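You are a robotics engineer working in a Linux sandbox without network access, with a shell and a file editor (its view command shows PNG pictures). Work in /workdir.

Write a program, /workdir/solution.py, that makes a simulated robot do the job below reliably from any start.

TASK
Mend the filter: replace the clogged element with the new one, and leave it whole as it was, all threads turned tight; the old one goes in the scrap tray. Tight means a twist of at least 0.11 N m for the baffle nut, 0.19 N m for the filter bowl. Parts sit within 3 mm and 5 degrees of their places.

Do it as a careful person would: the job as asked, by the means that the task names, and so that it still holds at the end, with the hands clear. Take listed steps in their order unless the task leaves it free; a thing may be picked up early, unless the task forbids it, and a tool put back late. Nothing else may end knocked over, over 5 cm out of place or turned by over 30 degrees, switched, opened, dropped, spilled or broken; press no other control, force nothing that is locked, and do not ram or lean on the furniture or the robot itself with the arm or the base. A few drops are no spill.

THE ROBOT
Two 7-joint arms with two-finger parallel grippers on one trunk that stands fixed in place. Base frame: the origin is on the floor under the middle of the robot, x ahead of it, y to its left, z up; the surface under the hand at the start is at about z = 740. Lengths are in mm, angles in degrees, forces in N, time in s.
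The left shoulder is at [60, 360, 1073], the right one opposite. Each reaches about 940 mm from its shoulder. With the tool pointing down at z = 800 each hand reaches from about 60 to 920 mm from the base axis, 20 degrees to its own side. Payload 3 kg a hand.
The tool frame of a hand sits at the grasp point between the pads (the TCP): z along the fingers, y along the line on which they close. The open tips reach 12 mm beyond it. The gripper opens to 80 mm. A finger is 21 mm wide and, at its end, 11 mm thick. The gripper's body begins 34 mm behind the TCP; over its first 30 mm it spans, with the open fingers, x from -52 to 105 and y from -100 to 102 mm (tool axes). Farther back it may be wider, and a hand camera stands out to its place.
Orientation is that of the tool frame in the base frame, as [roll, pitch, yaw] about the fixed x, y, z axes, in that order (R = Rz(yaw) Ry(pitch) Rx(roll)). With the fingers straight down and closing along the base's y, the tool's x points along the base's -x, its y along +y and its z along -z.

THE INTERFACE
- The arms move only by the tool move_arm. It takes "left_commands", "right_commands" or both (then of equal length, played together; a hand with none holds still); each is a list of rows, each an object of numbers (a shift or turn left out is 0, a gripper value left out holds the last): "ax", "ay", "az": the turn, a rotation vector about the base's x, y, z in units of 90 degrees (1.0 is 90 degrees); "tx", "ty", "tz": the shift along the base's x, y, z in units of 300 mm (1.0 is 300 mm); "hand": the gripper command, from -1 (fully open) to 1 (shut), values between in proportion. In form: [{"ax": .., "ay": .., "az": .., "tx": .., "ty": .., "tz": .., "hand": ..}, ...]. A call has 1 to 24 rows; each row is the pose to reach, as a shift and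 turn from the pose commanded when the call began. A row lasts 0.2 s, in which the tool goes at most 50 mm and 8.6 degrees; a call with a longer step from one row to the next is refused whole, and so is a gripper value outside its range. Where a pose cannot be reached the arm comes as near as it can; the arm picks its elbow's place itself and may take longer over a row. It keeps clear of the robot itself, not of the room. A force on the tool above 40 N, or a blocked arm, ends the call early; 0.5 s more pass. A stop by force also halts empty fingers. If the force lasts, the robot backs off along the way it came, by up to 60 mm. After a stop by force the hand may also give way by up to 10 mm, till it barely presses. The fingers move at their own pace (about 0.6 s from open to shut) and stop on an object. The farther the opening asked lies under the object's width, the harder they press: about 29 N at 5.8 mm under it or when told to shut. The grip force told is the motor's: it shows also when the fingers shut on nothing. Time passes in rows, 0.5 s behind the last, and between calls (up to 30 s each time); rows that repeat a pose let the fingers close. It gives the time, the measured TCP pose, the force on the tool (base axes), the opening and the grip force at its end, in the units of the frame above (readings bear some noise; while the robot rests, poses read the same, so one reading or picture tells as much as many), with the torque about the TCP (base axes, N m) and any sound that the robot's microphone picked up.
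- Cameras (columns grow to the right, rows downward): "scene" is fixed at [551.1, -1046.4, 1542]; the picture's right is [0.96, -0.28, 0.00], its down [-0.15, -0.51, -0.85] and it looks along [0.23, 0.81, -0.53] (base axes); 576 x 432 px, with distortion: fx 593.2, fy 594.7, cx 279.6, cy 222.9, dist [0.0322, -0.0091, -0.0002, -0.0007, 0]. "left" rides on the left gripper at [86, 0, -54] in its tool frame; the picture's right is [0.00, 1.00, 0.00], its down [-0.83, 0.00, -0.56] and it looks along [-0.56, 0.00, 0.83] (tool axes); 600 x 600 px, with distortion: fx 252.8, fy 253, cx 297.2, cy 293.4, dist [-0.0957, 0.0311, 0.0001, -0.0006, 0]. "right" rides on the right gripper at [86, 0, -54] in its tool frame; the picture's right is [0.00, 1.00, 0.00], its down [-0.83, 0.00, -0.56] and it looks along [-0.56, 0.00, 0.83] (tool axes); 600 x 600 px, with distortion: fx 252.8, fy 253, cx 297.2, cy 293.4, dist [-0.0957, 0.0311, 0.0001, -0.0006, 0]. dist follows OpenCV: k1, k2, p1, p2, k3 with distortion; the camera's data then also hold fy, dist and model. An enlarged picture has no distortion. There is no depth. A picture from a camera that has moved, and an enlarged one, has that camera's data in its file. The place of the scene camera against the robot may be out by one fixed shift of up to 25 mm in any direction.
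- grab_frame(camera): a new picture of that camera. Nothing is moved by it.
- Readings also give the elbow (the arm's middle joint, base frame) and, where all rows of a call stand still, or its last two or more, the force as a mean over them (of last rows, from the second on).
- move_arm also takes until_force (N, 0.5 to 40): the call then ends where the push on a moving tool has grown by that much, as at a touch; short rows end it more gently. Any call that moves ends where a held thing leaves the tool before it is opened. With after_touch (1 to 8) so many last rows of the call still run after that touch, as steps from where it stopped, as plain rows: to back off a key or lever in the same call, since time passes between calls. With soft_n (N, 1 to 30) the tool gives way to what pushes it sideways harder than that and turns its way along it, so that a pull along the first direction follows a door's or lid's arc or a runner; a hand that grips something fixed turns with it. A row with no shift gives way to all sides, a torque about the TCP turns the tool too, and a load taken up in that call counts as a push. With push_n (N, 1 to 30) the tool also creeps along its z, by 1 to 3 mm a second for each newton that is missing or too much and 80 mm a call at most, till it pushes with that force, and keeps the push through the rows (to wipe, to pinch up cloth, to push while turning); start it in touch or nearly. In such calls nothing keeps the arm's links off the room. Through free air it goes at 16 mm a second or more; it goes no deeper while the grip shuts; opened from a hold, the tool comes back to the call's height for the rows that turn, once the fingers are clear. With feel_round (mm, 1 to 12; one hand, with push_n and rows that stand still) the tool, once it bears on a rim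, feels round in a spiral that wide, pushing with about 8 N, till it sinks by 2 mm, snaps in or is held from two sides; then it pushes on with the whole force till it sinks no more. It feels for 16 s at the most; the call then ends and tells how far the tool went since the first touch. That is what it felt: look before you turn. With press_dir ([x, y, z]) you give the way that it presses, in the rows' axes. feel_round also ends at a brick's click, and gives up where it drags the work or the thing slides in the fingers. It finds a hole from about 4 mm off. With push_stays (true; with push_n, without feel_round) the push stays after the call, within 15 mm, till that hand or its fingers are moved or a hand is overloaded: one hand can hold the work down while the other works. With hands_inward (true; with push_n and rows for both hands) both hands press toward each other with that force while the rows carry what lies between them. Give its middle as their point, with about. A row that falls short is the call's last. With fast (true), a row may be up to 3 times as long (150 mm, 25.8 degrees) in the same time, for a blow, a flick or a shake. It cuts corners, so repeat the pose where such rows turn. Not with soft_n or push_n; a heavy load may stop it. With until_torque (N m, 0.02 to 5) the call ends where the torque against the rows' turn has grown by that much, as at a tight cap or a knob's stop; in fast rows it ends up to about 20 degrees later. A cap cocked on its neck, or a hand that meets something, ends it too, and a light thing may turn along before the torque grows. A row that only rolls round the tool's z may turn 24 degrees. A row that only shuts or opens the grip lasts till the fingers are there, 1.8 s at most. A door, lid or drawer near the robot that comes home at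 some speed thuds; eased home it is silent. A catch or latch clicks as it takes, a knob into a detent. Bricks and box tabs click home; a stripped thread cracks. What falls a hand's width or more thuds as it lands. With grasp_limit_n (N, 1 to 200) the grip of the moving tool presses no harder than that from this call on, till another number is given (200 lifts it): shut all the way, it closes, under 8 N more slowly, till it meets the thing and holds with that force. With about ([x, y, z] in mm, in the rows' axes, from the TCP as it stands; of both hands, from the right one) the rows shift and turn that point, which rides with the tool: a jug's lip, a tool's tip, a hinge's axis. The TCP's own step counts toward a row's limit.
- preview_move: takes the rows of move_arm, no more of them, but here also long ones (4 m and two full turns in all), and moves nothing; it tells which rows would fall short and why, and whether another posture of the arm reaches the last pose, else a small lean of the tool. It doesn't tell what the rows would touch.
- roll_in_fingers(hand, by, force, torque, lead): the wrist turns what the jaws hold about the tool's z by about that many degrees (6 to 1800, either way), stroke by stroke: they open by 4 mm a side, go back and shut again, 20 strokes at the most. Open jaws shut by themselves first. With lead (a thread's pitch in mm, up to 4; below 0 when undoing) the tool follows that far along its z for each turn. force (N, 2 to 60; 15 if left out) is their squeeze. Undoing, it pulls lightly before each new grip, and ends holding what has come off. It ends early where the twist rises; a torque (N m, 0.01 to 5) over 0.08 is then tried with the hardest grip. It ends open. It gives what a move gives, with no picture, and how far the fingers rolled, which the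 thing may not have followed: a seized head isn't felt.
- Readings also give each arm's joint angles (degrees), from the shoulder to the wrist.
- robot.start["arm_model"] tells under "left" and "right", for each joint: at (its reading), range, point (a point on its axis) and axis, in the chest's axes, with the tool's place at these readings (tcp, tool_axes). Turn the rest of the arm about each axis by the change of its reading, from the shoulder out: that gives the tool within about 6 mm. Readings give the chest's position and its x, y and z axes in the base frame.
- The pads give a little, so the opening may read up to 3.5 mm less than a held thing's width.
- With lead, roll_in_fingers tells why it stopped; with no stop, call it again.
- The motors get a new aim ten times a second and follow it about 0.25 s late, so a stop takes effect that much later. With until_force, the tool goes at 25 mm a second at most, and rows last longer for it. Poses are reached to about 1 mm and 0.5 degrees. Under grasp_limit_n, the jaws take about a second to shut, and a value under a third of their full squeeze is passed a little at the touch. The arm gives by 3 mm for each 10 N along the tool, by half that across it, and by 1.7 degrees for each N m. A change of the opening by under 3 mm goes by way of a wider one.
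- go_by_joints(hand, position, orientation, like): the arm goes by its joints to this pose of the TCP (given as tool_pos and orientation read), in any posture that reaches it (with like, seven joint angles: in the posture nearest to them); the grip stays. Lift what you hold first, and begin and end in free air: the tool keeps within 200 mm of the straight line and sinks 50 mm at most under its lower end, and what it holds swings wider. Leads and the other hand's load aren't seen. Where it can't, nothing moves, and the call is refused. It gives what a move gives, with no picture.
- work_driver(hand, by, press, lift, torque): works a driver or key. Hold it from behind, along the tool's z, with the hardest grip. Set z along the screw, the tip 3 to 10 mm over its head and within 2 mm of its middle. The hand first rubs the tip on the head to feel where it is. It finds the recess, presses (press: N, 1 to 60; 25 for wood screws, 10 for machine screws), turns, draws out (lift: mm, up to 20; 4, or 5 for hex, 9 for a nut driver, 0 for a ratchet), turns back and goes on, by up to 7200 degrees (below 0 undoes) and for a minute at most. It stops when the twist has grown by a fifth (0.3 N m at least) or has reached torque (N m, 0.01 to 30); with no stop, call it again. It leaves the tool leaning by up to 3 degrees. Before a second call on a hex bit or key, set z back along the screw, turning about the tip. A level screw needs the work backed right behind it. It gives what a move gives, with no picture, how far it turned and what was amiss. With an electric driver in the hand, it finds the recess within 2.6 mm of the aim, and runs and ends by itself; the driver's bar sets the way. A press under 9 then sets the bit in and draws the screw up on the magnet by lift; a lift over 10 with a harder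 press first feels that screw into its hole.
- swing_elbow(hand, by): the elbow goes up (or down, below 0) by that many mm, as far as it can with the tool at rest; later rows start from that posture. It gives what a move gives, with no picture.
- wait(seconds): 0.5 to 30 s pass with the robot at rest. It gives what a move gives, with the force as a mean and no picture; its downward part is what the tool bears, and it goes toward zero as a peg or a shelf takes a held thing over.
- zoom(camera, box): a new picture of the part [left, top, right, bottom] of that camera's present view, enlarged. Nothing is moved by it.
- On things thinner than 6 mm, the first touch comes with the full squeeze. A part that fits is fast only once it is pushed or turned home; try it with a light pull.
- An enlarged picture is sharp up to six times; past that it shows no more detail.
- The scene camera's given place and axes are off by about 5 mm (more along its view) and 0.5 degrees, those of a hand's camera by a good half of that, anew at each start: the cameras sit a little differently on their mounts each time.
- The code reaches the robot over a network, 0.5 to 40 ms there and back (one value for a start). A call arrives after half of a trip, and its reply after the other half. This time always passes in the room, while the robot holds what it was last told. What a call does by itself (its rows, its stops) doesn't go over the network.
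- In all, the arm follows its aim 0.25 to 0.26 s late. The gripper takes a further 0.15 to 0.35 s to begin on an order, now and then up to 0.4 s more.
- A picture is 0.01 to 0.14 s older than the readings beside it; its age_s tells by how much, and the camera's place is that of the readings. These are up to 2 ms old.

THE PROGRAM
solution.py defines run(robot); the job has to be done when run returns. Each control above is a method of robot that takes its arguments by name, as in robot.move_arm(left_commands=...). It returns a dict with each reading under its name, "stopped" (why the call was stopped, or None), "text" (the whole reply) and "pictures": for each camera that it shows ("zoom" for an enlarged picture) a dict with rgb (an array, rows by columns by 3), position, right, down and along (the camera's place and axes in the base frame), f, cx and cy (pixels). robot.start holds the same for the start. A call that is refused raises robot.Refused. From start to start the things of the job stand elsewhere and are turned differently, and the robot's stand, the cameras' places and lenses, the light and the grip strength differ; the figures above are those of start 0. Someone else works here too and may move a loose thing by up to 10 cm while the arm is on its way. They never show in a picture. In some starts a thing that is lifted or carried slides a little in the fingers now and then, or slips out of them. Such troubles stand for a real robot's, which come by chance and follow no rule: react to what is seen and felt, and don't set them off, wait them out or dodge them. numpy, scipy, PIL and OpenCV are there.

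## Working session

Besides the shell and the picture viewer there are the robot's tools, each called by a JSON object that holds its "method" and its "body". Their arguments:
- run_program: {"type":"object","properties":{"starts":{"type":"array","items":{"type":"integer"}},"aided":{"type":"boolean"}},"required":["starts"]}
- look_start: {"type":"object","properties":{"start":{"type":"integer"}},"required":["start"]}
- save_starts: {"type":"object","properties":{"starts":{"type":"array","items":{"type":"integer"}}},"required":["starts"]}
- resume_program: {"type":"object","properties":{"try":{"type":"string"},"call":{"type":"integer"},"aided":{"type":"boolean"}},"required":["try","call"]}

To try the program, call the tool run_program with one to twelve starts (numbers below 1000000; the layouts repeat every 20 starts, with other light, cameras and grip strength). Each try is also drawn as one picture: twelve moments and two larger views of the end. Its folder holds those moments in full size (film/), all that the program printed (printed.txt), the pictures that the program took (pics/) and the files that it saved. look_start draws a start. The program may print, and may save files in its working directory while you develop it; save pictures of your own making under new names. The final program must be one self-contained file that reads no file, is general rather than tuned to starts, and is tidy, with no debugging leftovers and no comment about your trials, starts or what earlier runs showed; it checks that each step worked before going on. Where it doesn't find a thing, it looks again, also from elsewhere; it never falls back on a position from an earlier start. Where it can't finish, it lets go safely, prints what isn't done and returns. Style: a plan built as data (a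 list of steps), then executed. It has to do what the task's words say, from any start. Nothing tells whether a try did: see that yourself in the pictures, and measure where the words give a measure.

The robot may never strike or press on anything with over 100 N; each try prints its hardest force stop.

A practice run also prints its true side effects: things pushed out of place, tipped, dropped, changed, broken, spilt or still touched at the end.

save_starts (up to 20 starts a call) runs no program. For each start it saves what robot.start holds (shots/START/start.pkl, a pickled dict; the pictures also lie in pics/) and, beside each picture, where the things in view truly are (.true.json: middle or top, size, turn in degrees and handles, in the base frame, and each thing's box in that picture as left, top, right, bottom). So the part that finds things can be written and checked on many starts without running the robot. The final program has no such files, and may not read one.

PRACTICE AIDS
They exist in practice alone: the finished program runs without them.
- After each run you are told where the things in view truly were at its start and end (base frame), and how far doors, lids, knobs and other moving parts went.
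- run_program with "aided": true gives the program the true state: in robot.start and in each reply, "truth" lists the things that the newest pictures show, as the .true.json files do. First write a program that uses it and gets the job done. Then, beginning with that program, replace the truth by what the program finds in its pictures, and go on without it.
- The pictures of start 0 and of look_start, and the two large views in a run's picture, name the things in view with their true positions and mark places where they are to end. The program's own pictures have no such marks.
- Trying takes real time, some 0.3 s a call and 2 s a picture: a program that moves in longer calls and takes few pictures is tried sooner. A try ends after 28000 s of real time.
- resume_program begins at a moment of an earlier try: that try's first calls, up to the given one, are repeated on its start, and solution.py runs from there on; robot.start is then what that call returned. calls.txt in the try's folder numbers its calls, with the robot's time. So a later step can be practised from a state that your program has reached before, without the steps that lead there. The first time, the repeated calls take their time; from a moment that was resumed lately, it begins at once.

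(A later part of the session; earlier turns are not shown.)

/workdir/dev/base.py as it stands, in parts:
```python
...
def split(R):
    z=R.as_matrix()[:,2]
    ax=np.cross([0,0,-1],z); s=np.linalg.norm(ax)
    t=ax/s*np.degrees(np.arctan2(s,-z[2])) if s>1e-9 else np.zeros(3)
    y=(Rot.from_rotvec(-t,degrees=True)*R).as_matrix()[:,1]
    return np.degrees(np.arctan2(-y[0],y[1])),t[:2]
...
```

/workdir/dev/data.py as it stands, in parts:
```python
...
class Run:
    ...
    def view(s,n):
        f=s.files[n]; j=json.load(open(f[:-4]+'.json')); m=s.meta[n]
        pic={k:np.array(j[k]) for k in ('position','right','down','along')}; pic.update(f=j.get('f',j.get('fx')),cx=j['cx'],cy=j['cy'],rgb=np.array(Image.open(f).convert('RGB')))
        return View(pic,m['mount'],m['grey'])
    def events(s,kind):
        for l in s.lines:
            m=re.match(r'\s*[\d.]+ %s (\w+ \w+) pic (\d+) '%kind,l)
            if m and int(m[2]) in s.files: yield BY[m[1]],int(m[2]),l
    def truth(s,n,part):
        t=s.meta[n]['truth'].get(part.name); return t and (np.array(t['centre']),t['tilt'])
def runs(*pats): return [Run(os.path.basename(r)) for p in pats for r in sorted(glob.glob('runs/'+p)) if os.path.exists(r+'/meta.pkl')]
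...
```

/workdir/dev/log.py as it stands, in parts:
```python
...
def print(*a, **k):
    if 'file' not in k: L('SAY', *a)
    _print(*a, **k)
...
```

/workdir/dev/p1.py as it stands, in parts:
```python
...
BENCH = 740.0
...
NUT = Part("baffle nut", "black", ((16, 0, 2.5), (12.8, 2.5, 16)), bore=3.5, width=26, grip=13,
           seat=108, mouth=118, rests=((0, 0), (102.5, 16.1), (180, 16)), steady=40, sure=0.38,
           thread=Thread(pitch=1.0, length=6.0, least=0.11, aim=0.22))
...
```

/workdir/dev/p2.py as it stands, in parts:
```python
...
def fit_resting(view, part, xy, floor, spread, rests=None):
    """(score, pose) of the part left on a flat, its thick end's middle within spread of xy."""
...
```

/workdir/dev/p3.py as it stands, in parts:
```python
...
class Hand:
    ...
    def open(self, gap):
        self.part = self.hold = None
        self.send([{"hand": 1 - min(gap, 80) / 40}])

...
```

```bash
cd /workdir && for d in runs/015_*; do echo == $d; grep " SAY \| END" $d/log.txt | cut -c1-130 | awk '{t=$1; $1=""; c[$0]++; if(c[$0]<=2) print t,$0}'; done; grep -v "^ *[0-9.]*   \. " runs/015_start57/log.txt | cut -c1-190 | sed -n 48,90p
```

```text
== runs/015_start1
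247.6  SAY put the new element on the stem: row 1 steps farther than a row can; nothing moved
761.1  SAY The filter is mended.
761.1  END
== runs/015_start42
301.4  SAY put the baffle nut on: the baffle nut slipped out of the fingers
832.1  SAY The filter is mended.
832.1  END
== runs/015_start43
70.3  SAY set the filter bowl aside: the right hand was held up on its way
703.7  SAY screw the baffle nut tight: the baffle nut is not yet tight
938.6  END
== runs/015_start44
540.2  SAY put the filter bowl on: the left hand was held up on its way
557.2  SAY put the filter bowl on: the left hand was held up on its way
836.0  SAY screw the filter bowl tight: the filter bowl did not run down to its seat and was taken off again
996.5  SAY screw the filter bowl tight: the filter bowl did not run down to its seat and was taken off again
1166.4  END
== runs/015_start46
313.9  SAY put the baffle nut on: the baffle nut slipped out of the fingers
344.8  SAY put the baffle nut on: the baffle nut slipped out of the fingers
364.2  SAY put the baffle nut on: there is no clear way for the right hand
371.1  SAY put the baffle nut on: there is no clear way for the right hand
381.8  SAY Not done: put the baffle nut on; screw the baffle nut tight; put the filter bowl on; screw the filter bowl tight; draw
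381.8  END
== runs/015_start49
237.5  SAY put the new element on the stem: the right hand was held up on its way
756.5  SAY screw the baffle nut tight: the baffle nut is not yet tight
962.3  END
== runs/015_start53
520.6  SAY put the filter bowl on: the right hand was held up on its way
539.9  SAY put the filter bowl on: the right hand was held up on its way
630.1  SAY Not done: put the filter bowl on; screw the filter bowl tight; draw the hands clear.
630.1  END
== runs/015_start55
75.6  SAY set the filter bowl aside: the filter bowl slipped out of the fingers
734.3  SAY screw the baffle nut tight: the baffle nut is not yet tight
981.3  END
== runs/015_start57
75.7  SAY set the filter bowl aside: the filter bowl slipped out of the fingers
136.2  SAY set the filter bowl aside: the filter bowl slipped out of the fingers
324.4  SAY put the new element on the stem: the new element slipped out of the fingers
851.3  SAY screw the baffle nut tight: the baffle nut is not yet tight
997.2  END
== runs/015_start58
478.8  SAY put the filter bowl on: the right hand was held up on its way
687.5  SAY screw the filter bowl tight: the filter bowl did not run down to its seat and was taken off again
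850.5  SAY screw the filter bowl tight: the filter bowl did not run down to its seat and was taken off again
1104.0  END
== runs/015_start65
81.4  SAY set the filter bowl aside: the filter bowl slipped out of the fingers
129.2  SAY set the filter bowl aside: the right hand was held up on its way
147.0  SAY set the filter bowl aside: the right hand was held up on its way
591.6  SAY put the filter bowl on: the filter bowl slipped out of the fingers
606.0  SAY put the filter bowl on: the left hand was held up on its way
609.1  SAY put the filter bowl on: the left hand was held up on its way
625.9  SAY Not done: put the filter bowl on; screw the filter bowl tight; draw the hands clear.
625.9  END
== runs/015_start7
722.6  SAY screw the baffle nut tight: the baffle nut is not yet tight
942.7  END
 334.8 examine new element pic 194 0.65 at [755.3 -50.6 751.5] tip 90 err [ 0.3  0.4 -0.5] truetilt 90 cpu 1.0
 337.3 examine new element pic 196 0.63 at [755.3 -49.2 751.5] tip 90 err [ 0.3  1.8 -0.5] truetilt 90 cpu 0.8
 346.7 check_goal shift [670. -75.] cpu 0.0
 355.8 examine new element pic 209 0.70 at [671.4 -71.4 751.5] tip 90 err [ 1.4 -0.4 -0.5] truetilt 90 cpu 1.0
 355.8 choose_grip left [ 666.1  -76.   758.6 -139.1   48. ] slant -42 skew 0 -> filter [766.   49.5] cpu 0.5
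 367.5 examine new element pic 213 0.85 at [670.9 -71.4 751.5] tip 90 err [ 0.9 -0.4 -0.5] truetilt 90 cpu 0.7
 369.7 examine new element pic 215 0.85 at [670.8 -71.9 751.5] tip 90 err [ 0.8 -0.9 -0.5] truetilt 90 cpu 1.1
 390.9 is_down True foot -0.1 true (array([765.,  49., 832.]), 0) cpu 0.0
 400.1 height_on_filter new element pic 235 0.78 rise 1.60 (array([765.,  49., 832.]), 0) cpu 0.1
 400.1 STEP put the baffle nut on
 400.1 choose_grip left [672.  194.5 756.5 -30.    0. ] slant -0 skew 0 -> filter [766.   49.5] cpu 0.1
 403.5 examine baffle nut pic 238 0.59 at [672.  194.4 748. ] tip 0 err [1.  0.4 0. ] truetilt 0 cpu 1.8
 406.9 examine baffle nut pic 240 0.62 at [672.4 194.4 748. ] tip 0 err [1.4 0.4 0. ] truetilt 0 cpu 1.7
 424.2 is_down True foot -0.7 true (array([765.,  50., 862.]), 0) cpu 0.0
 432.1 height_on_filter baffle nut pic 260 0.76 rise 6.40 (array([765.,  50., 862.]), 0) cpu 0.2
 432.1 STEP screw the baffle nut tight
 518.3 mean_twist 0.005 cpu 0.0
 525.1 mean_twist 0.000 cpu 0.0
 532.6 mean_twist 0.060 cpu 0.0
 539.4 mean_twist 0.105 cpu 0.0
 546.2 mean_twist 0.152 cpu 0.0
 553.0 mean_twist 0.177 cpu 0.0
 559.8 mean_twist 0.147 cpu 0.0
 566.6 mean_twist 0.133 cpu 0.0
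 573.4 mean_twist 0.143 cpu 0.0
 580.2 mean_twist 0.072 cpu 0.0
 588.4 mean_twist 0.020 cpu 0.0
 595.2 mean_twist 0.115 cpu 0.0
 602.0 mean_twist 0.118 cpu 0.0
 609.8 mean_twist 0.095 cpu 0.0
 616.6 mean_twist 0.072 cpu 0.0
 623.4 mean_twist -0.028 cpu 0.0
 631.0 mean_twist 0.117 cpu 0.0
 637.8 mean_twist 0.110 cpu 0.0
 644.8 mean_twist 0.087 cpu 0.0
 651.5 mean_twist 0.012 cpu 0.0
 658.3 mean_twist -0.065 cpu 0.0
 665.1 mean_twist -0.020 cpu 0.0
 678.6 mean_twist 0.108 cpu 0.0
 685.4 mean_twist 0.073 cpu 0.0
 692.1 mean_twist 0.058 cpu 0.0
 698.9 mean_twist 0.070 cpu 0.0
 705.7 mean_twist -0.013 cpu 0.0
```

```bash
cd /workdir && cat dev/tq.py; python3 dev/tq.py baffle 015_start1 015_start42 015_start43 015_start44 015_start49 015_start55 015_start57 015_start7 015_start53 015_start58 015_start65 2>&1 | cut -c1-520; python3 dev/tq.py filter 015_start1 015_start42 015_start44 015_start58 | cut -c1-420
```

```text
import re,sys
# torque trace of the tightening steps
for run in sys.argv[2:]:
    on=False; out=[]
    for l in open(f'runs/{run}/log.txt'):
        if 'STEP' in l: on=('screw the '+sys.argv[1]) in l and 'unscrew' not in l
        if not on: continue
        m=re.search(r'\. (\d+) \w (\d+) (\S*) .*?\[([-\d., ]+)\] \[([-\d., ]+)\] F \[([-\d., ]+)\] T (\S+) gap (\S+)',l)
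        if m:
            yaw=float(m[5].split(',')[2])
            out.append('|' if m[3].startswith('H') and m[3]=='H1.00' else '' if m[3].startswith('H') else ('%s%.0f:%s'%('*' if 'stopped' in l else '' if m[2]=='1' else 'L',yaw,m[7].replace('0.','.'))))
        elif 'mean_twist' in l: out.append('(%s)'%l.split()[2])
        elif 'nip_up' in l or 'height_on' in l or 'SAY' in l: out.append('\n  '+l.strip()[:110]+'\n')
    print(run,' '.join(o for o in out if o)[:int(2000)])
015_start1 L9:-.04 L9:.01 | L99:.0 L9:-.04 | L99:.01 L9:-.01 | L98:.03 L9:-.04 | L99:-.04 L9:.0 | L98:.02 L9:-.02 | L98:-.03 L9:-.02 | L99:-.01 L9:-.02 | L139:-.01 L9:-.05 | 1:-.03 -7:-.01 -15:-.01 -23:.01 -31:.07 -39:.18 (0.017) -43:.2 (0.050) -47:.2 (-0.023) -51:.14 -54:.22 (-0.000) -59:.34 (0.048) -62:.23 (0.130) -66:.45 (0.113) -70:.37 (0.172) -74:.37 (0.185) -78:.46 (0.173) -82:.33 (0.158) -86:.28 (0.048) -90:.19 (-0.010) -95:.18 (-0.050) -99:.17 -102:.33 (0.080) -106:.45 (0.135) -110:.44 (0.097) -115:.41 (0.0
  656.6 nip_up True rise 0.00 yaw 75 cpu 0.5
 L-51:-.01 L-126:-.02 L-126:.03 
  662.3 height_on_filter baffle nut pic 501 0.79 rise 1.20 (array([ 765., -250.,  856.]), 0) cpu 0.2

015_start42 L28:-.04 L27:.03 | L117:-.01 L28:.0 | L117:-.02 L28:-.01 | L117:.02 L28:-.02 | L117:-.01 L28:-.03 | L117:.0 L28:-.03 | L117:-.01 L28:-.01 | L117:-.03 L27:.0 | L157:-.04 L27:-.01 | 19:.0 11:.03 3:.02 -5:.03 -13:.1 -20:.1 -28:.16 -32:.2 (-0.048) -36:.29 (-0.017) -40:.36 (0.058) -44:.4 (0.102) -48:.41 (0.135) -52:.51 (0.178) -56:.5 (0.147) -60:.56 (0.202) -64:.53 (0.143) -68:.43 (0.063) -72:.36 (0.063) -76:.3 (-0.048) -80:.22 (-0.128) -84:.35 (-0.003) -88:.57 (0.187) -92:.44 (0.178) -96:.4 (0.063) -100:.39
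  706.8 nip_up True rise 0.00 yaw 71 cpu 0.6
 L-37:-.01 L-108:-.05 
  711.8 height_on_filter baffle nut pic 544 0.78 rise 1.40 (array([765.,   0., 856.]), 0) cpu 0.2

015_start43 L17:-.03 L17:-.01 | L106:.0 L17:-.02 | L106:-.02 L17:-.01 | L107:-.04 L17:-.02 | L107:-.06 L17:.01 | L107:.02 L17:.01 | L106:.04 L17:-.04 | L106:-.03 L17:.02 | L146:-.03 L17:-.02 | 9:-.01 1:-.01 -7:-.03 -15:.01 -23:.1 -31:.1 -39:.13 -43:.15 -47:.3 (0.052) -51:.31 (0.065) -55:.39 (0.107) -58:.44 (0.118) -63:.41 (0.155) -67:.28 (0.112) -71:.31 (0.088) -75:.22 (0.030) -79:.17 -83:.11 -87:.09 -94:.47 (0.207) -99:.32 (0.137) -103:.22 (0.042) -107:.19 (0.032) -111:.19 (-0.023) -115:.04 -123:.36 (0.143) -127:.
  698.4 nip_up False rise 0.00 yaw -25 cpu 0.7
 L-143:-.06 L-118:.0 L-118:-.01 L-118:.0 
  703.7 height_on_filter baffle nut pic 559 0.81 rise -0.20 (array([ 765., -150.,  856.]), 0) cpu 0.2
 
  703.7 SAY screw the baffle nut tight: the baffle nut is not yet tight
 L-118:.0 L17:-.02 L17:-.02 | 9:.07 1:.09 -7:.26 (-0.045) -11:.35 (0.138) -14:.37 (0.173) -19:.25 (0.125) -23:.26 (0.080) -27:.15 -31:.06 -39:.17 -43:.4 (0.170) -46:.35 (0.158) -51:.29 (0.083) -55:.18 (0.050) -59:.19 (-0.053) -63:.11 -67:.12 -71:.31 (0.107) -75:.31 (0.138) -79:.2 (0.127) -83:.23 (0.098) -87:.21 (-0.020) -91:.14 -95:.01 -102:.27 (0.128) -106:.37 (0.155) -111:.36 (0.088) -115:.14 -119:.11 -123:.02 -131:.21 (0.025) -135:.33 (0.155) -139:.24 (0.132) L17:-.01 | 9:.21 (0.087) 5:.27 (0.025) 1:.15 -3:.09 -
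  tight = self.nip_up(part)

015_start44 L-113:-.01 L-114:.03 | L-24:.02 L-113:-.05 | L-24:.0 L-113:.02 | L-24:.03 L-113:-.05 | L-24:.01 L-113:.02 | L-24:.01 L-113:-.01 | L-24:-.05 L-113:.0 | L-24:.01 L-114:.02 | L16:-.02 L-113:-.01 | -122:-.01 -130:.04 -138:-.05 -146:-.04 -154:.08 -162:.16 -166:.12 -169:.23 (-0.008) -173:.3 (0.040) -177:.2 (0.037) 179:.39 (0.078) 175:.41 (0.175) 171:.56 (0.195) 167:.5 (0.170) 163:.61 (0.240) 
  483.5 nip_up True rise 0.00 yaw 51 cpu 0.1
 L162:.02 L111:.01 L112:.01 L111:-.03 L111:.01 
  490.6 height_on_filter baffle nut pic 323 0.76 rise 1.80 (array([765.,  50., 856.]), 0) cpu 0.2

015_start49 L17:.0 L17:-.06 | L106:-.03 L17:-.02 | L106:.02 L17:-.02 | L106:.01 L17:-.06 | L106:-.03 L17:-.04 | L106:-.04 L17:-.05 | L106:.04 L17:-.04 | L106:.01 L17:-.03 | L147:-.02 L17:.0 | 9:-.01 1:-.01 -7:.01 -15:.01 -23:.16 -27:.06 -35:.02 -43:.21 (-0.013) -47:.31 (0.070) -51:.3 (0.093) -55:.3 (0.100) -59:.43 (0.135) -62:.45 (0.180) -67:.44 (0.122) -70:.35 (0.160) -75:.26 (0.057) -79:.18 (0.007) -83:.14 -87:.1 -95:.53 (0.182) -99:.39 (0.132) -102:.39 (0.172) -107:.23 (-0.023) -111:.3 (0.003) -115:.18 (-0.085) 
  750.4 nip_up False rise 0.00 yaw -13 cpu 0.7
 L-131:.0 L-118:-.04 L-118:.03 L-118:.0 L-118:.0 
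  756.5 height_on_filter baffle nut pic 598 0.80 rise 0.00 (array([ 765., -150.,  856.]), 0) cpu 0.2
 
  756.5 SAY screw the baffle nut tight: the baffle nut is not yet tight
 L-118:-.01 L16:.0 L16:.0 | 9:.36 (0.032) 4:.11 1:.22 (-0.040) -3:.1 -11:.33 (0.165) -15:.33 (0.183) -19:.32 (0.117) -23:.23 (0.110) -27:.31 (-0.025) -31:.17 -35:.16 -39:.25 (0.057) -43:.46 (0.168) -47:.33 (0.140) -51:.38 (0.100) -55:.36 (0.048) -59:.27 (-0.015) -63:.12 -67:.2 (-0.038) -71:.38 (0.105) -74:.5 (0.183) -79:.39 (0.178) -83:.24 (0.102) -87:.37 (0.023) -91:.24 (-0.015) -95:.12 -99:.24 (-0.030) -103:.4 (0.127) -107:.48 (0.217) -111:.23 (0.090) -115:.26 (0.088) -119:.19 (-0.050) -123:.22 (-0.122) 
  tight = self.nip_up(part)
 
  File "solution.py", line 1294, in nip_up

015_start55 L24:.0 L24:.0 | L114:-.05 L24:-.02 | L114:-.02 L24:.04 | L114:-.01 L24:-.02 | L114:-.02 L24:.03 | L114:.03 L24:-.01 | L114:-.03 L24:.0 | L114:.0 L24:-.02 | L154:-.04 L24:.02 | 16:.03 8:-.01 0:-.01 -8:-.04 -16:-.02 -24:.03 -32:-.05 -40:.02 -48:.03 -56:.01 -64:.02 -72:.01 -80:.07 -88:.11 -92:.22 (0.057) -96:.31 (0.045) -100:.23 (0.090) -103:.27 (0.073) -108:.43 (0.143) -111:.31 (0.137) -116:.35 (0.090) -120:.23 (0.038) -124:.15 -128:.19 (-0.048) -132:-.02 -139:.35 (0.052) -143:.3 (0.135) -147:.23 (0.112) 
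  727.7 nip_up False rise 0.00 yaw -13 cpu 0.6
 L-124:-.02 L-111:.01 L-111:-.03 L-111:-.02 L-111:.0 
  734.3 height_on_filter baffle nut pic 552 0.81 rise 0.00 (array([765., -50., 856.]), 0) cpu 0.2
 
  734.3 SAY screw the baffle nut tight: the baffle nut is not yet tight
 L-111:.02 L24:-.01 L24:.03 | 16:.21 (-0.030) 12:.09 4:.36 (0.135) 1:.34 (0.177) -4:.25 (0.090) -8:.2 (0.105) -12:.22 (0.025) -16:.13 -20:.2 (-0.040) -24:.19 (0.060) -27:.21 (0.128) -31:.32 (0.125) -36:.2 (0.063) -40:.24 (0.055) -44:.16 -48:.09 -56:.35 (0.095) -59:.37 (0.193) -64:.33 (0.125) -68:.21 (0.048) -72:.23 (0.015) -76:.21 (-0.030) -80:.1 -87:.33 (0.147) -91:.34 (0.142) -96:.27 (0.102) -100:.22 (0.055) -104:.19 (0.028) -108:.08 -116:.25 (-0.000) -119:.44 (0.192) -124:.27 (0.163) -128:.29 (0.138) L24:.0 | 16
  tight = self.nip_up(part)
 
  File "solution.py", line 1299, in nip_up
 (>) (line)
015_start57 L-113:-.02 L-114:.0 | L-24:-.03 L-113:.0 | L-24:.0 L-113:.02 | L-24:-.01 L-113:-.01 | L-24:.0 L-113:-.01 | L-24:-.04 L-113:-.02 | L-24:-.01 L-113:.0 | L-24:-.03 L-113:-.03 | L16:-.03 L-113:-.04 | -122:-.02 -130:-.03 -138:.01 -146:.07 -154:.07 -162:.23 (0.005) -165:.18 (0.000) -169:.17 -173:.27 (0.060) -177:.4 (0.105) 179:.35 (0.152) 175:.45 (0.177) 171:.4 (0.147) 167:.39 (0.133) 163:.19 (0.143) 159:.25 (0.072) 155:.16 151:.17 147:.23 (0.020) 143:.38 (0.115) 139:.32 (0.118) 135:.16 131:.32 (0.095) 127:.2
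  847.0 nip_up False rise 0.00 yaw -17 cpu 0.7
 L94:-.07 L112:.02 L111:-.01 
  851.3 height_on_filter baffle nut pic 652 0.77 rise 1.40 (array([765.,  50., 856.]), 0) cpu 0.1
 
  851.3 SAY screw the baffle nut tight: the baffle nut is not yet tight
 L111:.02 L-113:-.04 L-114:-.03 | -122:.24 (0.003) -125:.16 -130:.24 (0.002) -133:.28 (0.143) -137:.4 (0.177) -141:.34 (0.128) -145:.33 (0.107) -149:.25 (0.048) -153:.2 (-0.052) -158:.11 -161:.24 (-0.053) -165:.46 (0.132) -169:.3 (0.122) -173:.29 (0.127) -177:.27 (0.088) 179:.13 174:.13 170:.04 163:.51 (0.080) 159:.25 (0.183) 155:.33 (0.112) 151:.17 147:.19 (0.098) 143:.22 (-0.095) 138:.17 135:.38 (0.157) 131:.42 
  tight = self.nip_up(part)
 
  File "solution.py", line 1299, in nip_up
 (>) (line)
015_start7 L28:-.02 L27:-.03 | L117:-.02 L27:-.02 | L117:.02 L27:-.04 | L117:.02 L27:.0 | L117:.0 L27:.0 | L117:.0 L27:-.01 | L117:-.01 L27:-.01 | L117:-.03 L28:-.03 | L157:.07 L28:.0 | 19:.0 11:.01 3:-.03 -5:.05 -13:.2 (0.052) -17:.14 -21:.23 (0.055) -24:.27 (0.068) -29:.24 (0.045) -33:.22 (-0.013) -37:.15 -41:.18 (-0.057) -44:.26 (0.038) -48:.26 (0.080) -52:.36 (0.108) -56:.41 (0.160) -60:.38 (0.128) -64:.36 (0.100) -68:.27 (0.060) -72:.23 (0.003) -77:.13 -81:.05 -88:.44 (0.147) -92:.23 (0.127) -97:.3 (0.102) -10
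  717.0 nip_up False rise 0.00 yaw -9 cpu 0.7
 L-117:.01 L-108:.02 L-108:-.01 L-108:.0 L-108:.02 
  722.6 height_on_filter baffle nut pic 577 0.81 rise 0.40 (array([765.,   0., 856.]), 0) cpu 0.2
 
  722.6 SAY screw the baffle nut tight: the baffle nut is not yet tight
 L-108:.0 L28:.02 L27:-.06 | 20:.27 (0.158) 16:.26 (0.067) 12:.2 (-0.010) 8:.19 (-0.033) 3:.04 -4:.41 (0.160) -8:.34 (0.142) -12:.32 (0.093) -16:.25 (0.085) -20:.11 -25:.1 -32:.27 (0.038) -36:.42 (0.178) -40:.32 (0.118) -44:.16 -48:.22 (0.037) -52:.13 -56:.11 -60:.16 -64:.24 (0.108) -68:.4 (0.162) -72:.34 (0.082) -76:.27 (0.092) -80:.09 -88:.01 -96:.27 (0.170) -100:.41 (0.168) -104:.28 (0.125) -108:.16 -112:.17 -116:.08 -124:.27 (0.080) -128:.4 (0.130) L28:.0 | 20:.31 (0.135) 16:.36 (0.117) 12:.32 (0.042) 8:.22 (0.
  tight = self.nip_up(part)
 
  File "solution.py", line 1299,
015_start53 L17:-.01 L17:.02 | L107:.01 L17:-.01 | L106:.02 L17:-.04 | L106:-.05 L17:-.03 | L106:.0 L17:.01 | L106:-.05 L17:.01 | L107:-.01 L17:.01 | L106:-.04 L17:.0 | L147:.02 L17:-.01 | 9:-.01 1:.02 -7:-.01 -16:.07 -23:.13 -27:.13 -31:.2 (0.042) -35:.22 (0.022) -39:.31 (-0.013) -43:.18 (-0.068) -47:.23 (-0.015) -51:.38 (0.072) -55:.46 (0.117) -58:.5 (0.178) -62:.42 (0.182) -66:.64 (0.210) -70:.56 (0.263) 
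  463.5 nip_up True rise 0.00 yaw 47 cpu 0.2
 L-72:.03 L-118:.0 L-118:-.03 L-118:-.02 L-118:-.01 
  470.6 height_on_filter baffle nut pic 320 0.80 rise 1.60 (array([ 765., -150.,  856.]), 0) cpu 0.2

015_start58 L21:-.01 L20:.0 | L110:.0 L20:-.01 | L110:.0 L20:.0 | L110:.01 L21:.0 | L110:-.02 L21:-.02 | L110:-.02 L20:-.02 | L110:-.02 L20:-.01 | L110:-.03 L21:-.02 | L150:.0 L20:-.02 | 12:.0 4:.0 -4:.03 -12:.02 -20:.05 -28:.09 -35:.24 (0.030) -39:.23 (0.097) -43:.35 (0.098) -47:.39 (0.138) -51:.44 (0.222) 
  420.8 nip_up True rise 0.00 yaw 63 cpu 0.1
 L-52:.01 L-115:.0 L-115:.0 
  427.2 height_on_filter baffle nut pic 271 0.78 rise 1.40 (array([ 765., -100.,  856.]), 0) cpu 0.1

015_start65 L21:-.02 L20:-.02 | L110:-.01 L21:.0 | L110:.0 L20:.01 | L110:-.04 L21:-.02 | L110:-.03 L21:-.01 | L110:.0 L20:-.06 | L110:.0 L21:-.01 | L110:.02 L21:-.01 | L150:.01 L21:.01 | 12:.01 4:-.03 -4:-.02 -12:-.09 -20:.01 -27:.11 -31:.15 -35:.28 (0.008) -39:.29 (0.047) -43:.35 (0.093) -47:.45 (0.123) -51:.52 (0.140) -55:.53 (0.192) -58:.58 (0.230) 
  562.5 nip_up True rise 0.00 yaw 55 cpu 0.1
 L-60:.02 L-115:.0 L-115:-.03 L-115:-.01 L-115:-.03 
  570.9 height_on_filter baffle nut pic 364 0.79 rise 0.60 (array([ 765., -100.,  856.]), 0) cpu 0.2

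015_start1 L9:.0 L9:-.02 | L98:-.02 L9:.05 | L98:-.06 L9:-.04 | L99:.03 L9:-.01 | L139:-.01 L9:-.02 | 1:-.02 -7:.01 -15:.13 -18:.25 -23:.28 -26:.28 -30:.69 (0.688) 
  751.8 nip_up True rise 0.00 yaw 95 cpu 0.0
 L-31:-.02 L-126:-.02 L-126:.03 
  758.5 height_on_filter filter bowl pic 562 0.54 rise 3.00 (array([ 765., -250.,  852.]), 0) cpu 0.2

015_start42 L28:-.03 L27:-.01 | L117:-.07 L28:.02 | L117:-.06 L28:-.01 | L117:-.03 L28:.0 | L157:-.06 L28:.0 | 19:-.01 11:.1 3:.2 -0:.24 -4:.28 -8:.31 (0.305) -12:.39 (0.347) -16:.4 (0.335) -20:.81 (0.782) 
  822.5 nip_up True rise 0.00 yaw 87 cpu 0.1
 L-21:.01 L-108:.03 L-108:.04 
  828.8 height_on_filter filter bowl pic 628 0.52 rise -2.00 (array([765.,   0., 852.]), 0) cpu 0.2

015_start44 L-113:.04 L-114:-.02 | L-24:.06 L-113:-.03 | L-24:-.03 L-113:.0 | L-24:-.02 L-113:-.01 | L16:-.05 L-113:.01 | -122:-.03 -130:.05 -137:.14 -141:.17 -145:.29 (0.277) -149:.28 -153:.36 (0.303) -156:.69 (0.607) 
  778.8 nip_up True rise 0.00 yaw 91 cpu 0.1
 L-158:-.02 L111:-.01 
  785.2 height_on_filter filter bowl pic 524 0.53 rise 2.80 (array([765.,  50., 852.]), 0) cpu 0.2
 111:-.01 111:.03 
  787.7 height_on_filter filter bowl pic 528 0.52 rise 2.60 (array([765.,  50., 852.]), 0) cpu 0.2
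 L-24:.02 L-23:.02 | L-113:.03 *-114:.06 -114:.06 L-24:.01 | L-113:.06 *-113:-.03 -114:.02 L-25:-.01 -24:-.06 | L-114:-.05 *-114:-.05 -114:.02 L-24:.01 -24:.02 | L-114:-.03 L-114:-.02 
  836.0 SAY screw the filter bowl tight: the filter bowl did not run down to its seat and was taken off again
 L-114:.01 
  838.5 height_on_filter filter bowl pic 560 0.64 rise 3.20 (array([765.,  50., 857.]), 0) cpu 0.7
 -114:-.01 L-114:.0 | L-25:-.06 L-114:.01 | L-24:.04 L-114:.02 | L58:.04 L-114:.01 | -122:.0 -130:.01 -138:.01 -146:.04 -154:.01 -162:-.04 -170:.02 -178:.03 174:-.09 166:-.01 158:.03 150:.03 142:-.04 134:.04 126:.03 118:-.03 110:.03 102:-.04 94:-.01 86:.03 78:-.02 70:-.05 62:.04 54:.01 46:-.03 38:.04 30:.02 22:-.01 14:-.01 6:.02 -2:-.02 -10:-.04 -18:-.03 L-114:-.01 | -122:-.03 -130:-.05 -138:-.02 -146:-.01 -154:.0 -1
  938.7 nip_up True rise 0.00 yaw 31 cpu 0.2
 L142:-.03 L111:-.03 L111:.0 L111:.03 L111:.02 
  946.7 height_on_filter filter bowl pic 652 0.51 rise 3.20 (array([765.,  50., 852.]), 0) cpu 0.2
 111:.0 111:.01 
  949.1 height_on_filter filter bowl pic 656 0.51 rise 3.20 (array([765.,  50., 852.]), 0) cpu 0.2
 L-24:.02 L-24:.0 | L-114:-.03 *-114:-.01 -114:.05 L-24:-.01 | L-114:-.04 *-114:.04 -114:.0 L-24:.0 -24:.02 | L-113:.07 *-114:.01 -114:.03 L-24:.0 -24:.0 | L-114:.02 L-114:.0 
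  996.5 SAY screw the filter bowl tight: the filter bowl did not run down to its seat and 
015_start58 L21:-.02 L20:.04 | L110:-.02 L20:.01 | L110:-.03 L20:-.01 | L110:.01 L20:-.02 | L150:.0 L21:-.05 | 12:.02 4:.01 -3:.15 -8:.18 -11:.19 -15:.3 (0.288) -19:.28 -22:1.03 (0.965) 
  631.5 nip_up True rise 0.00 yaw 91 cpu 0.1
 L-24:-.01 L-115:-.01 
  637.8 height_on_filter filter bowl pic 415 0.49 rise 2.40 (array([ 765., -100.,  852.]), 0) cpu 0.2
 -115:-.01 -115:.01 
  640.1 height_on_filter filter bowl pic 419 0.50 rise 2.20 (array([ 765., -100.,  852.]), 0) cpu 0.2
 L110:-.02 L110:-.04 | L20:.05 *20:.07 20:.02 L110:.02 | L20:.05 *20:-.01 20:.03 L109:.02 110:-.02 | L20:.0 *20:.03 20:.02 L109:-.01 110:-.05 | L20:.02 L20:.03 
  687.5 SAY screw the filter bowl tight: the filter bowl did not run down to its seat and was taken off again
 L20:.02 
  690.6 height_on_filter filter bowl pic 451 0.66 rise 3.40 (array([ 765., -100.,  857.]), 0) cpu 0.7
 20:.02 L20:-.01 | L110:-.04 L20:.01 | L109:-.07 L20:-.01 | L144:-.07 L20:-.01 | 12:-.01 4:.04 -4:-.01 -12:.02 -20:.03 -28:.04 -36:-.03 -44:-.03 -52:-.02 -60:.01 -68:.05 -76:.03 -84:.02 -92:.04 -100:.03 -108:.03 -116:.02 -124:.05 -132:.05 -140:.01 -148:-.02 -156:-.05 -164:.04 -172:-.05 180:.0 172:.0 164:.02 156:.02 148:-.04 140:-.04 132:.03 124:.01 116:.07 L20:-.01 | 12:-.01 4:-.04 -4:-.04 -12:.1 -20:.27 -24:.3 (0.20
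  790.0 nip_up True rise 0.00 yaw 79 cpu 0.2
 L-36:.03 L-116:-.02 L-115:-.02 L-115:.01 L-115:.0 
  798.5 height_on_filter filter bowl pic 543 0.50 rise 2.60 (array([ 765., -100.,  852.]), 0) cpu 0.2
 -115:.01 -115:.01 L-115:.01 L-115:.01 L-115:.0 
  803.6 height_on_filter filter bowl pic 550 0.51 rise 2.40 (array([ 765., -100.,  852.]), 0) cpu 0.2
 L110:.03 L110:.0 | L20:.04 *21:.06 20:.0 L110:.03 | L20:.05 *20:.05 20:.02 L109:-.02 110:.02 | L20:.05 *20:-.04 20:.04 L110:.01 110:.02 | L20:.0 L20:.0 
  850.5 SAY screw the filter bowl tight: the filter bowl did not run down to its seat and was taken off again
 L20:.01 
  853.9 height_on_filter filter bowl pic 582 0.65 ris
```

```bash
cd /workdir && cat dev/x1.py | head -40; cat runs/014_start0/log.txt 2>/dev/null | cut -c1-700 | head -30; cat runs/014_start0/printed.txt | cut -c1-700 | head -30
```

```text
def _exp(j):
    part = BOWL if int(j.robot.start['left_tool_pos'][0]) % 2 else NEW
    _print(part.name)
    if part is BOWL: j.unscrew(part)
    t0 = _S['t']
    while _S['t'] < t0 + 230:
        try:
            h = j.worker if j.worker.part else j.take(part, lambda: [j.bench_goal(part, [j.worker])])[0]
            xy = j.scene.free_spot(part, [h])
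            while _S['t'] < t0 + 230:
                for d in ((0, 0, 30, 0, 0), (-20, -h.side * -60, 130, 20, 0)):
                    st = np.array([*xy, BENCH + 110 + part.grip, h.middle_yaw(xy), 0]) + d
                    j.travel(h, st); h.move(st)
                h.view(h.point, 40); p, R = h.measured(); c, tilt = _true(part)
                L('HOLD', part.name, R.inv().apply(c - p), tilt, h.reading('finger_gap'))
        except Trouble as e:
            print(e); L('at', h.point); j.loosen_empty_hands(); h.view(); L('LANDED', _true(part))
PLAN = PLAN[:2] + [Step('x', _exp)]
   0.0 STEP x
   1.6   . 1 r 5   [660.5, -199.9, 1019.5] [-179.9, -0.1, -180.0] F [-0.7, -0.4, 0.1] T 0.03 gap 79.8 
   2.3   . 2 r 1   [660.3, -200.1, 1020.3] [-180.0, -0.1, -159.7] F [-0.4, 0.9, 0.1] T -0.01 gap 79.8 
   3.0   . 3 r 1   [660.4, -200.1, 1020.2] [-180.0, 0.0, 179.7] F [-0.1, 0.1, 0.3] T 0.0 gap 79.8 
   3.8   . 4 r 1   [659.9, -199.9, 1020.7] [-180.0, 0.0, -159.7] F [-1.4, -0.8, 0.0] T -0.02 gap 79.8 
   4.5   . 5 r 1   [660.2, -200.3, 1019.9] [-180.0, 0.0, 179.6] F [-1.0, -0.3, 0.2] T 0.03 gap 79.8 
   5.2   . 6 r 1   [660.2, -199.5, 1020.9] [-180.0, 0.0, -159.6] F [0.3, 0.2, -0.6] T 0.01 gap 79.8 
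   6.0   . 7 r 1   [660.2, -200.0, 1020.2] [-180.0, 0.0, 179.8] F [0.0, 0.0, -0.5] T -0.03 gap 79.8 
   6.0 REFUSED move_arm row 1 steps farther than a row can; nothing moved
   6.0 REFUSED move_arm row 1 steps farther than a row can; nothing moved
   6.0 (700, -250) 0 -60 model [25.2] 198.98999808262795 right hand would fall short: row 3 (row 3: joint 5 at its end (1 is at the shoulder); short by 17.0 mm and 4.0 degrees; no clear posture reaches the last pose from here; it does with the tool turned by [-7.0, -1.0, -13.0] degrees about the base axes)
   6.0 (700, -250) 0 -45 model [14.3] 215.3843540179633 every row is in reach
   6.0 (700, -250) 0 -30 model [6.5] 209.8788336701623 every row is in reach
   6.0 (700, -250) 0 30 model [6.5] 29.48672240172857 every row is in reach
   6.0 (700, -250) 0 45 model [inf] -28.839194120729644 right hand would fall short: row 3 (row 3: the arm is stretched; short by 23.0 mm and 4.0 degrees; no clear posture reaches the last pose from here; it does with the tool turned by [18.0, -18.0, -15.0] degrees about the base axes)
   6.0 (700, -250) 0 60 model [inf] -83.81171301077518 right hand would fall short: row 3 (row 3: the arm is stretched; short by 73.0 mm and 17.0 degrees; no clear posture reaches the last pose from here)
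   6.0 (700, -250) 90 -60 model [25.2] 94.30592330063223 every row is in reach
   6.0 (700, -250) 90 -45 model [14.3] 113.83272838197286 every row is in reach
   6.0 (700, -250) 90 -30 model [6.5] 128.5701020735487 every row is in reach
   6.0 (700, -250) 90 30 model [6.5] 128.5701020735487 every row is in reach
   6.0 (700, -250) 90 45 model [14.3] 113.83272838197297 every row is in reach
   6.0 (700, -250) 90 60 model [25.2] 94.30592330063223 every row is in reach
   6.0 (700, -250) 180 -60 model [inf] -83.81171301077518 right hand would fall short: row 6, 7 (row 6: the arm is stretched; short by 9.0 mm and 6.0 degrees; no clear posture reaches the last pose from here)
   6.0 (700, -250) 180 -45 model [inf] -28.839194120729644 right hand would fall short: row 7 (row 7: the arm is stretched; short by 19.0 mm and 15.0 degrees; no clear posture reaches the last pose from here; it does with the tool turned by [18.0, -18.0, -15.0] degrees about the base axes)
   6.0 (700, -250) 180 -30 model [8.1] 29.486722401728684 every row is in reach
   6.0 (700, -250) 180 30 model [8.1] 209.87883367016224 every row is in reach
   6.0 (700, -250) 180 45 model [15.9] 215.3843540179634 every row is in reach
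   6.0 (700, -250) 180 60 model [26.8] 198.98999808262806 right hand would fall short: row 7 (row 7: joint 5 at its end (1 is at the shoulder); short by 11.0 mm and 8.0 degrees; no clear posture reaches the last pose from here; it does with the tool turned by [7.0, 1.0, 13.0] degrees about the base axes)
   6.0 (700, -250) 270 -60 model [26.8] 94.30592330063223 every row is in reach
   6.0 (700, -250) 270 -45 model [15.9] 113.83272838197297 every row is in reach
0.2 ok
0.5 ok
1 ok
2 refused
4 refused
['stopped', 'text', 'right hand would fall short', 'pictures'] right hand would fall short: row 3 (row 3: joint 5 at its end (1 is at the shoulder); short by 17.0 mm and 4.0 degrees; no clear posture reaches the last pose from here; it does with the tool turned by [-7.0, -1.0, -13.0] degrees about the base axes)
The filter is mended.
```

```bash
cd /workdir && grep -n "" runs/015_start65/log.txt | sed -n '/ 591\.6 /,$p' | cut -c1-330 | head -40; echo; grep -v "^ *[0-9.]*   \. " runs/015_start46/log.txt | cut -c1-190 | sed -n '/STEP put the baffle nut on/,$p'
```

```text
353: 591.6   . 375 r 9   [767.2, -99.8, 945.6] [-180.0, -0.5, -110.0] F [0.9, 0.3, -0.2] T -0.01 gap 0.4 stops so far: 2, the hardest at 40 N | stopped in row 9 (right hand): the held thing left the tool; the commanded pose is now the measured one
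354: 591.6 SAY put the filter bowl on: the filter bowl slipped out of the fingers
355: 592.5   . 376 l 1 H-0.14  [522.5, 398.6, 1020.8] [-179.9, 0.1, 179.8] F [-0.1, 0.8, -0.1] T 0.02 gap 45.5 
356: 593.6   . 377 r 1 H0.00  [767.3, -99.8, 945.7] [-179.9, -0.4, -110.1] F [-1.3, -0.6, 0.8] T -0.01 gap 40.0 
357: 593.6 examine filter bowl pic 379 0.57 at [ 596.2 -143.8  762. ] tip 92 err [0.2 0.2 0. ] truetilt 93 cpu 1.8
358: 593.6 examine filter bowl pic 380 0.52 at [817.8 101.6 762. ] tip 92 err [221.8 245.6   0. ] truetilt 93 cpu 1.8
359: 593.6 height_on_filter filter bowl pic 381 0.50 rise 24.80 (array([ 596., -144.,  762.]), 93) cpu 0.7
360: 593.6 choose_grip left [ 584.6 -157.1  764.  -131.1   40. ] slant -52 skew 0 -> stopover [670.  45.] cpu 0.4
361: 601.3   . 382 r 10   [518.1, -401.4, 1022.6] [179.6, 0.3, 179.7] F [0.0, -0.2, 0.5] T -0.01 gap 40.0 
362: 606.0   . 383 l 18   [582.6, -115.0, 878.2] [-179.8, -36.9, 58.8] F [0.5, -0.2, 0.8] T 0.05 gap 45.5 
363: 606.0 SAY put the filter bowl on: the left hand was held up on its way
364: 607.1   . 384 l 1 H-0.44  [582.6, -114.9, 878.3] [-179.8, -36.9, 58.8] F [0.5, 0.4, 1.2] T -0.02 gap 57.7 
365: 607.8   . 385 l 3   [582.6, -114.9, 878.3] [-179.8, -36.9, 58.8] F [0.5, 0.3, -0.9] T -0.02 gap 57.7 
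366: 607.8 choose_grip left [ 584.6 -157.1  764.  -131.1   40. ] slant -52 skew 0 -> stopover [670.  45.] cpu 0.4
367: 609.1   . 386 l 2   [582.6, -114.9, 878.3] [-179.8, -36.9, 58.8] F [0.0, -0.1, 0.2] T 0.0 gap 57.7 
368: 609.1 SAY put the filter bowl on: the left hand was held up on its way
369: 610.2   . 387 l 1 H-0.74  [582.6, -114.9, 878.3] [-179.8, -36.9, 58.8] F [-0.8, -0.2, -0.5] T 0.04 gap 69.8 
370: 610.9   . 388 l 3   [582.6, -114.9, 878.3] [-179.8, -36.9, 58.8] F [-0.2, 0.2, -0.6] T 0.02 gap 69.8 
371: 610.9 choose_grip left [ 584.6 -157.1  764.  -131.1   40. ] slant -52 skew 0 -> stopover [670.  45.] cpu 0.5
372: 612.2   . 389 l 2   [582.6, -114.9, 878.3] [-179.8, -36.9, 58.8] F [-0.2, -0.2, 0.9] T 0.01 gap 69.8 
373: 612.2 SAY put the filter bowl on: the left hand was held up on its way
374: 612.9   . 390 l 3   [582.6, -114.9, 878.3] [-179.8, -36.9, 58.8] F [-0.2, -0.1, -0.5] T 0.0 gap 69.8 
375: 612.9 choose_grip left [ 584.6 -157.1  764.  -131.1   40. ] slant -52 skew 0 -> stopover [670.  45.] cpu 0.5
376: 614.2   . 391 l 2   [582.6, -114.9, 878.3] [-179.8, -36.9, 58.8] F [-0.6, -0.3, -0.3] T -0.04 gap 69.8 
377: 614.2 SAY put the filter bowl on: the left hand was held up on its way
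378: 616.2   . 392 l 3   [581.9, -112.7, 934.9] [-179.8, -36.9, 58.8] F [-0.2, 0.4, 0.1] T 0.01 gap 69.8 
379: 617.4   . 393 r 1 H-0.30  [518.4, -400.5, 1022.5] [179.9, 0.2, 179.9] F [0.5, -0.4, -0.1] T 0.0 gap 52.0 
380: 617.4 choose_grip left [ 584.6 -157.1  764.  -131.1   40. ] slant -52 skew 0 -> stopover [670.  45.] cpu 0.5
381: 618.7   . 394 l 3   [581.4, -118.0, 926.3] [-179.8, -36.9, 57.8] F [-0.8, 0.0, -0.3] T 0.02 gap 69.8 
382: 618.7 SAY put the filter bowl on: the left hand was held up on its way
383: 619.4   . 395 l 1   [581.3, -117.8, 934.8] [179.6, -36.9, 58.2] F [0.0, 0.9, 0.3] T 0.01 gap 69.8 
384: 620.5   . 396 r 1 H-0.60  [518.4, -400.5, 1022.6] [179.9, 0.2, 179.9] F [0.1, -0.2, 0.2] T -0.04 gap 64.1 
385: 620.5 choose_grip left [ 584.6 -157.1  764.  -131.1   40. ] slant -52 skew 0 -> stopover [670.  45.] cpu 0.5
386: 621.8   . 397 l 2   [582.0, -120.3, 931.5] [179.6, -37.4, 57.7] F [0.6, -0.3, -0.3] T -0.03 gap 69.8 
387: 621.8 SAY put the filter bowl on: the left hand was held up on its way
388: 625.9   . 398 l 17   [521.4, 398.4, 1020.9] [180.0, -0.1, -180.0] F [0.7, -0.5, 0.9] T 0.01 gap 69.8 
389: 625.9 SAY Not done: put the filter bowl on; screw the filter bowl tight; draw the hands clear.
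390: 625.9 END

 278.4 STEP put the baffle nut on
 278.4 choose_grip right [ 804.  -313.5  756.5   50.    -8. ] slant -8 skew 0 -> filter [764.9   0.8] cpu 0.5
 282.6 examine baffle nut pic 169 0.58 at [ 803.1 -316.5  748. ] tip 180 err [-0.9 -1.5  0. ] truetilt 0 cpu 2.0
 282.6 choose_grip right [ 803.1 -314.7  758.5   90.    32. ] slant -148 skew 0 -> stopover [640.   0.] cpu 3.9
 291.7 examine baffle nut pic 172 0.68 at [ 803.8 -313.8  748. ] tip 0 err [-0.2  1.2  0. ] truetilt 0 cpu 2.1
 291.7 choose_grip right [ 803.4 -314.   756.5   30.    -8. ] slant -8 skew 0 -> filter [764.9   0.8] cpu 0.5
 297.8 examine baffle nut pic 175 0.67 at [ 804.5 -313.3  748. ] tip 0 err [0.5 1.7 0. ] truetilt 0 cpu 2.0
 301.4 examine baffle nut pic 177 0.62 at [ 804.2 -313.9  748. ] tip 0 err [0.2 1.1 0. ] truetilt 0 cpu 2.0
 313.9 SAY put the baffle nut on: the baffle nut slipped out of the fingers
 317.3 examine baffle nut pic 187 0.60 at [ 776.3 -107.   748. ] tip 180 err [-0.7  1.   0. ] truetilt 0 cpu 1.8
 317.3 height_on_filter baffle nut pic 188 0.00 rise -4.00 (array([ 777., -108.,  748.]), 0) cpu 0.2
 317.3 choose_grip right [ 775.4 -108.1  758.    50.   -24. ] slant 156 skew 0 -> stopover [640.   0.] cpu 3.8
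 326.0 examine baffle nut pic 191 0.63 at [ 776.8 -107.9  748. ] tip 0 err [-0.2  0.1  0. ] truetilt 0 cpu 1.8
 326.0 choose_grip right [ 776.5 -108.3  756.5   60.    -8. ] slant -8 skew 0 -> filter [764.9   0.8] cpu 1.0
 330.9 examine baffle nut pic 194 0.61 at [ 776.5 -107.7  748. ] tip 0 err [-0.5  0.3  0. ] truetilt 0 cpu 2.4
 334.8 examine baffle nut pic 196 0.63 at [ 776.6 -108.   748. ] tip 0 err [-0.4  0.   0. ] truetilt 0 cpu 2.1
 344.8 SAY put the baffle nut on: the baffle nut slipped out of the fingers
 347.9 examine baffle nut pic 206 0.54 at [799.7 -72.  748. ] tip 180 err [-0.3 -0.  -4. ] truetilt 19 cpu 1.9
 347.9 examine baffle nut pic 207 0.42 at [584.8 626.9 754.4] tip 102 err [-215.2  698.9    2.4] truetilt 19 cpu 1.5
 347.9 examine baffle nut pic 208 0.32 at [1068.   643.9  748. ] tip 0 err [268.  715.9  -4. ] truetilt 19 cpu 1.5
 347.9 choose_grip right [800.1 -74.6 758.5 -80.   48. ] slant -132 skew 0 -> stopover [640.   0.] cpu 2.7
 361.2 examine baffle nut pic 211 0.54 at [800.  -72.4 748. ] tip 180 err [-0.  -0.4 -4. ] truetilt 19 cpu 1.5
 364.2 examine baffle nut pic 213 0.56 at [801.1 -73.  748. ] tip 0 err [ 1.1 -1.  -4. ] truetilt 19 cpu 1.3
 364.2 choose_grip right [801.2 -73.4 756.5 100.   -8. ] slant -8 skew 0 -> filter [764.9   0.8] cpu 1.3
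 364.2 SAY put the baffle nut on: there is no clear way for the right hand
 371.1 choose_grip right [801.2 -73.4 756.5 100.   -8. ] slant -8 skew 0 -> filter [764.9   0.8] cpu 1.4
 371.1 SAY put the baffle nut on: there is no clear way for the right hand
 373.9 choose_grip right [801.2 -73.4 756.5 100.   -8. ] slant -8 skew 0 -> filter [764.9   0.8] cpu 1.6
 373.9 SAY put the baffle nut on: there is no clear way for the right hand
 373.9 choose_grip right [801.2 -73.4 756.5 100.   -8. ] slant -8 skew 0 -> filter [764.9   0.8] cpu 1.5
 373.9 SAY put the baffle nut on: there is no clear way for the right hand
 373.9 choose_grip right [801.2 -73.4 756.5 100.   -8. ] slant -8 skew 0 -> filter [764.9   0.8] cpu 1.4
 373.9 SAY put the baffle nut on: there is no clear way for the right hand
 381.8 SAY Not done: put the baffle nut on; screw the baffle nut tight; put the filter bowl on; screw the filter bowl tight; draw the hands clear.
 381.8 END
```

```bash
cd /workdir && cat > /tmp/a.py <<'EOF'
exec(open('dev/data.py').read())
R=runs('015_*')
out=[]
for r in R:
    for part,n,l in r.events('examine'):
        if part is NUT:
            t=r.truth(n,part); v=r.view(n)
            xy=np.array([float(x) for x in re.findall(r'at \[(.*?)\]',l)[0].split()])[:2]
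            if not t or np.linalg.norm(xy-t[0][:2])>10: continue
            s=[fit_resting(v,part,xy+[2,-3],BENCH,12,[rest])[0] for rest in (part.rests[0],part.rests[2])]
            d=v.eye-t[0]; out.append((np.degrees(np.arctan2(np.hypot(*d[:2]),d[2])),np.linalg.norm(d),s[0],s[0]-s[1],t[1]))
for o in sorted(out): print('ang %.0f dist %.0f up %.2f diff %.2f tilt %s'%o)
EOF
time python3 /tmp/a.py
```

```text
ang 3 dist 214 up 0.51 diff -0.02 tilt 19
ang 5 dist 151 up 0.48 diff -0.14 tilt 19
ang 11 dist 233 up 0.59 diff 0.04 tilt 0
ang 11 dist 213 up 0.71 diff 0.11 tilt 0
ang 12 dist 236 up 0.56 diff -0.01 tilt 0
ang 24 dist 206 up 0.63 diff 0.16 tilt 0
ang 24 dist 204 up 0.66 diff 0.08 tilt 0
ang 25 dist 215 up 0.70 diff 0.20 tilt 0
ang 25 dist 209 up 0.63 diff 0.11 tilt 0
ang 25 dist 191 up 0.65 diff 0.07 tilt 0
ang 25 dist 212 up 0.69 diff 0.21 tilt 0
ang 26 dist 192 up 0.60 diff 0.06 tilt 0
ang 26 dist 197 up 0.69 diff 0.18 tilt 0
ang 26 dist 188 up 0.66 diff 0.06 tilt 0
ang 26 dist 192 up 0.64 diff 0.11 tilt 0
ang 26 dist 210 up 0.71 diff 0.20 tilt 0
ang 26 dist 191 up 0.62 diff 0.11 tilt 0
ang 26 dist 191 up 0.64 diff 0.12 tilt 0
ang 26 dist 193 up 0.61 diff 0.03 tilt 0
ang 27 dist 192 up 0.65 diff 0.11 tilt 0
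ang 27 dist 194 up 0.68 diff 0.17 tilt 0
ang 27 dist 189 up 0.63 diff 0.06 tilt 0
ang 27 dist 192 up 0.66 diff 0.10 tilt 0
ang 27 dist 190 up 0.61 diff 0.03 tilt 0
ang 27 dist 192 up 0.66 diff 0.11 tilt 0
ang 27 dist 200 up 0.67 diff 0.13 tilt 0
ang 29 dist 184 up 0.67 diff 0.09 tilt 0
ang 29 dist 185 up 0.61 diff 0.07 tilt 0
ang 29 dist 186 up 0.66 diff 0.10 tilt 0
ang 30 dist 186 up 0.63 diff 0.11 tilt 0
ang 30 dist 264 up 0.50 diff -0.04 tilt 19
ang 31 dist 186 up 0.63 diff 0.10 tilt 0
ang 31 dist 185 up 0.65 diff 0.11 tilt 0
ang 36 dist 168 up 0.63 diff 0.07 tilt 0
ang 37 dist 138 up 0.60 diff 0.13 tilt 0
ang 38 dist 146 up 0.63 diff 0.08 tilt 0
ang 38 dist 144 up 0.62 diff 0.12 tilt 0
ang 38 dist 139 up 0.63 diff 0.10 tilt 0
ang 38 dist 139 up 0.60 diff 0.04 tilt 0
ang 38 dist 169 up 0.59 diff 0.07 tilt 0
ang 38 dist 135 up 0.61 diff 0.06 tilt 0
ang 38 dist 140 up 0.62 diff 0.12 tilt 0
ang 39 dist 134 up 0.62 diff 0.05 tilt 0
ang 40 dist 141 up 0.63 diff 0.08 tilt 0
ang 42 dist 133 up 0.63 diff 0.12 tilt 0
ang 43 dist 133 up 0.64 diff 0.11 tilt 0
ang 44 dist 134 up 0.61 diff 0.05 tilt 0
ang 45 dist 135 up 0.59 diff 0.09 tilt 0
ang 45 dist 137 up 0.66 diff 0.18 tilt 0
real	0m49.723s
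user	0m48.747s
sys	0m0.528s
```

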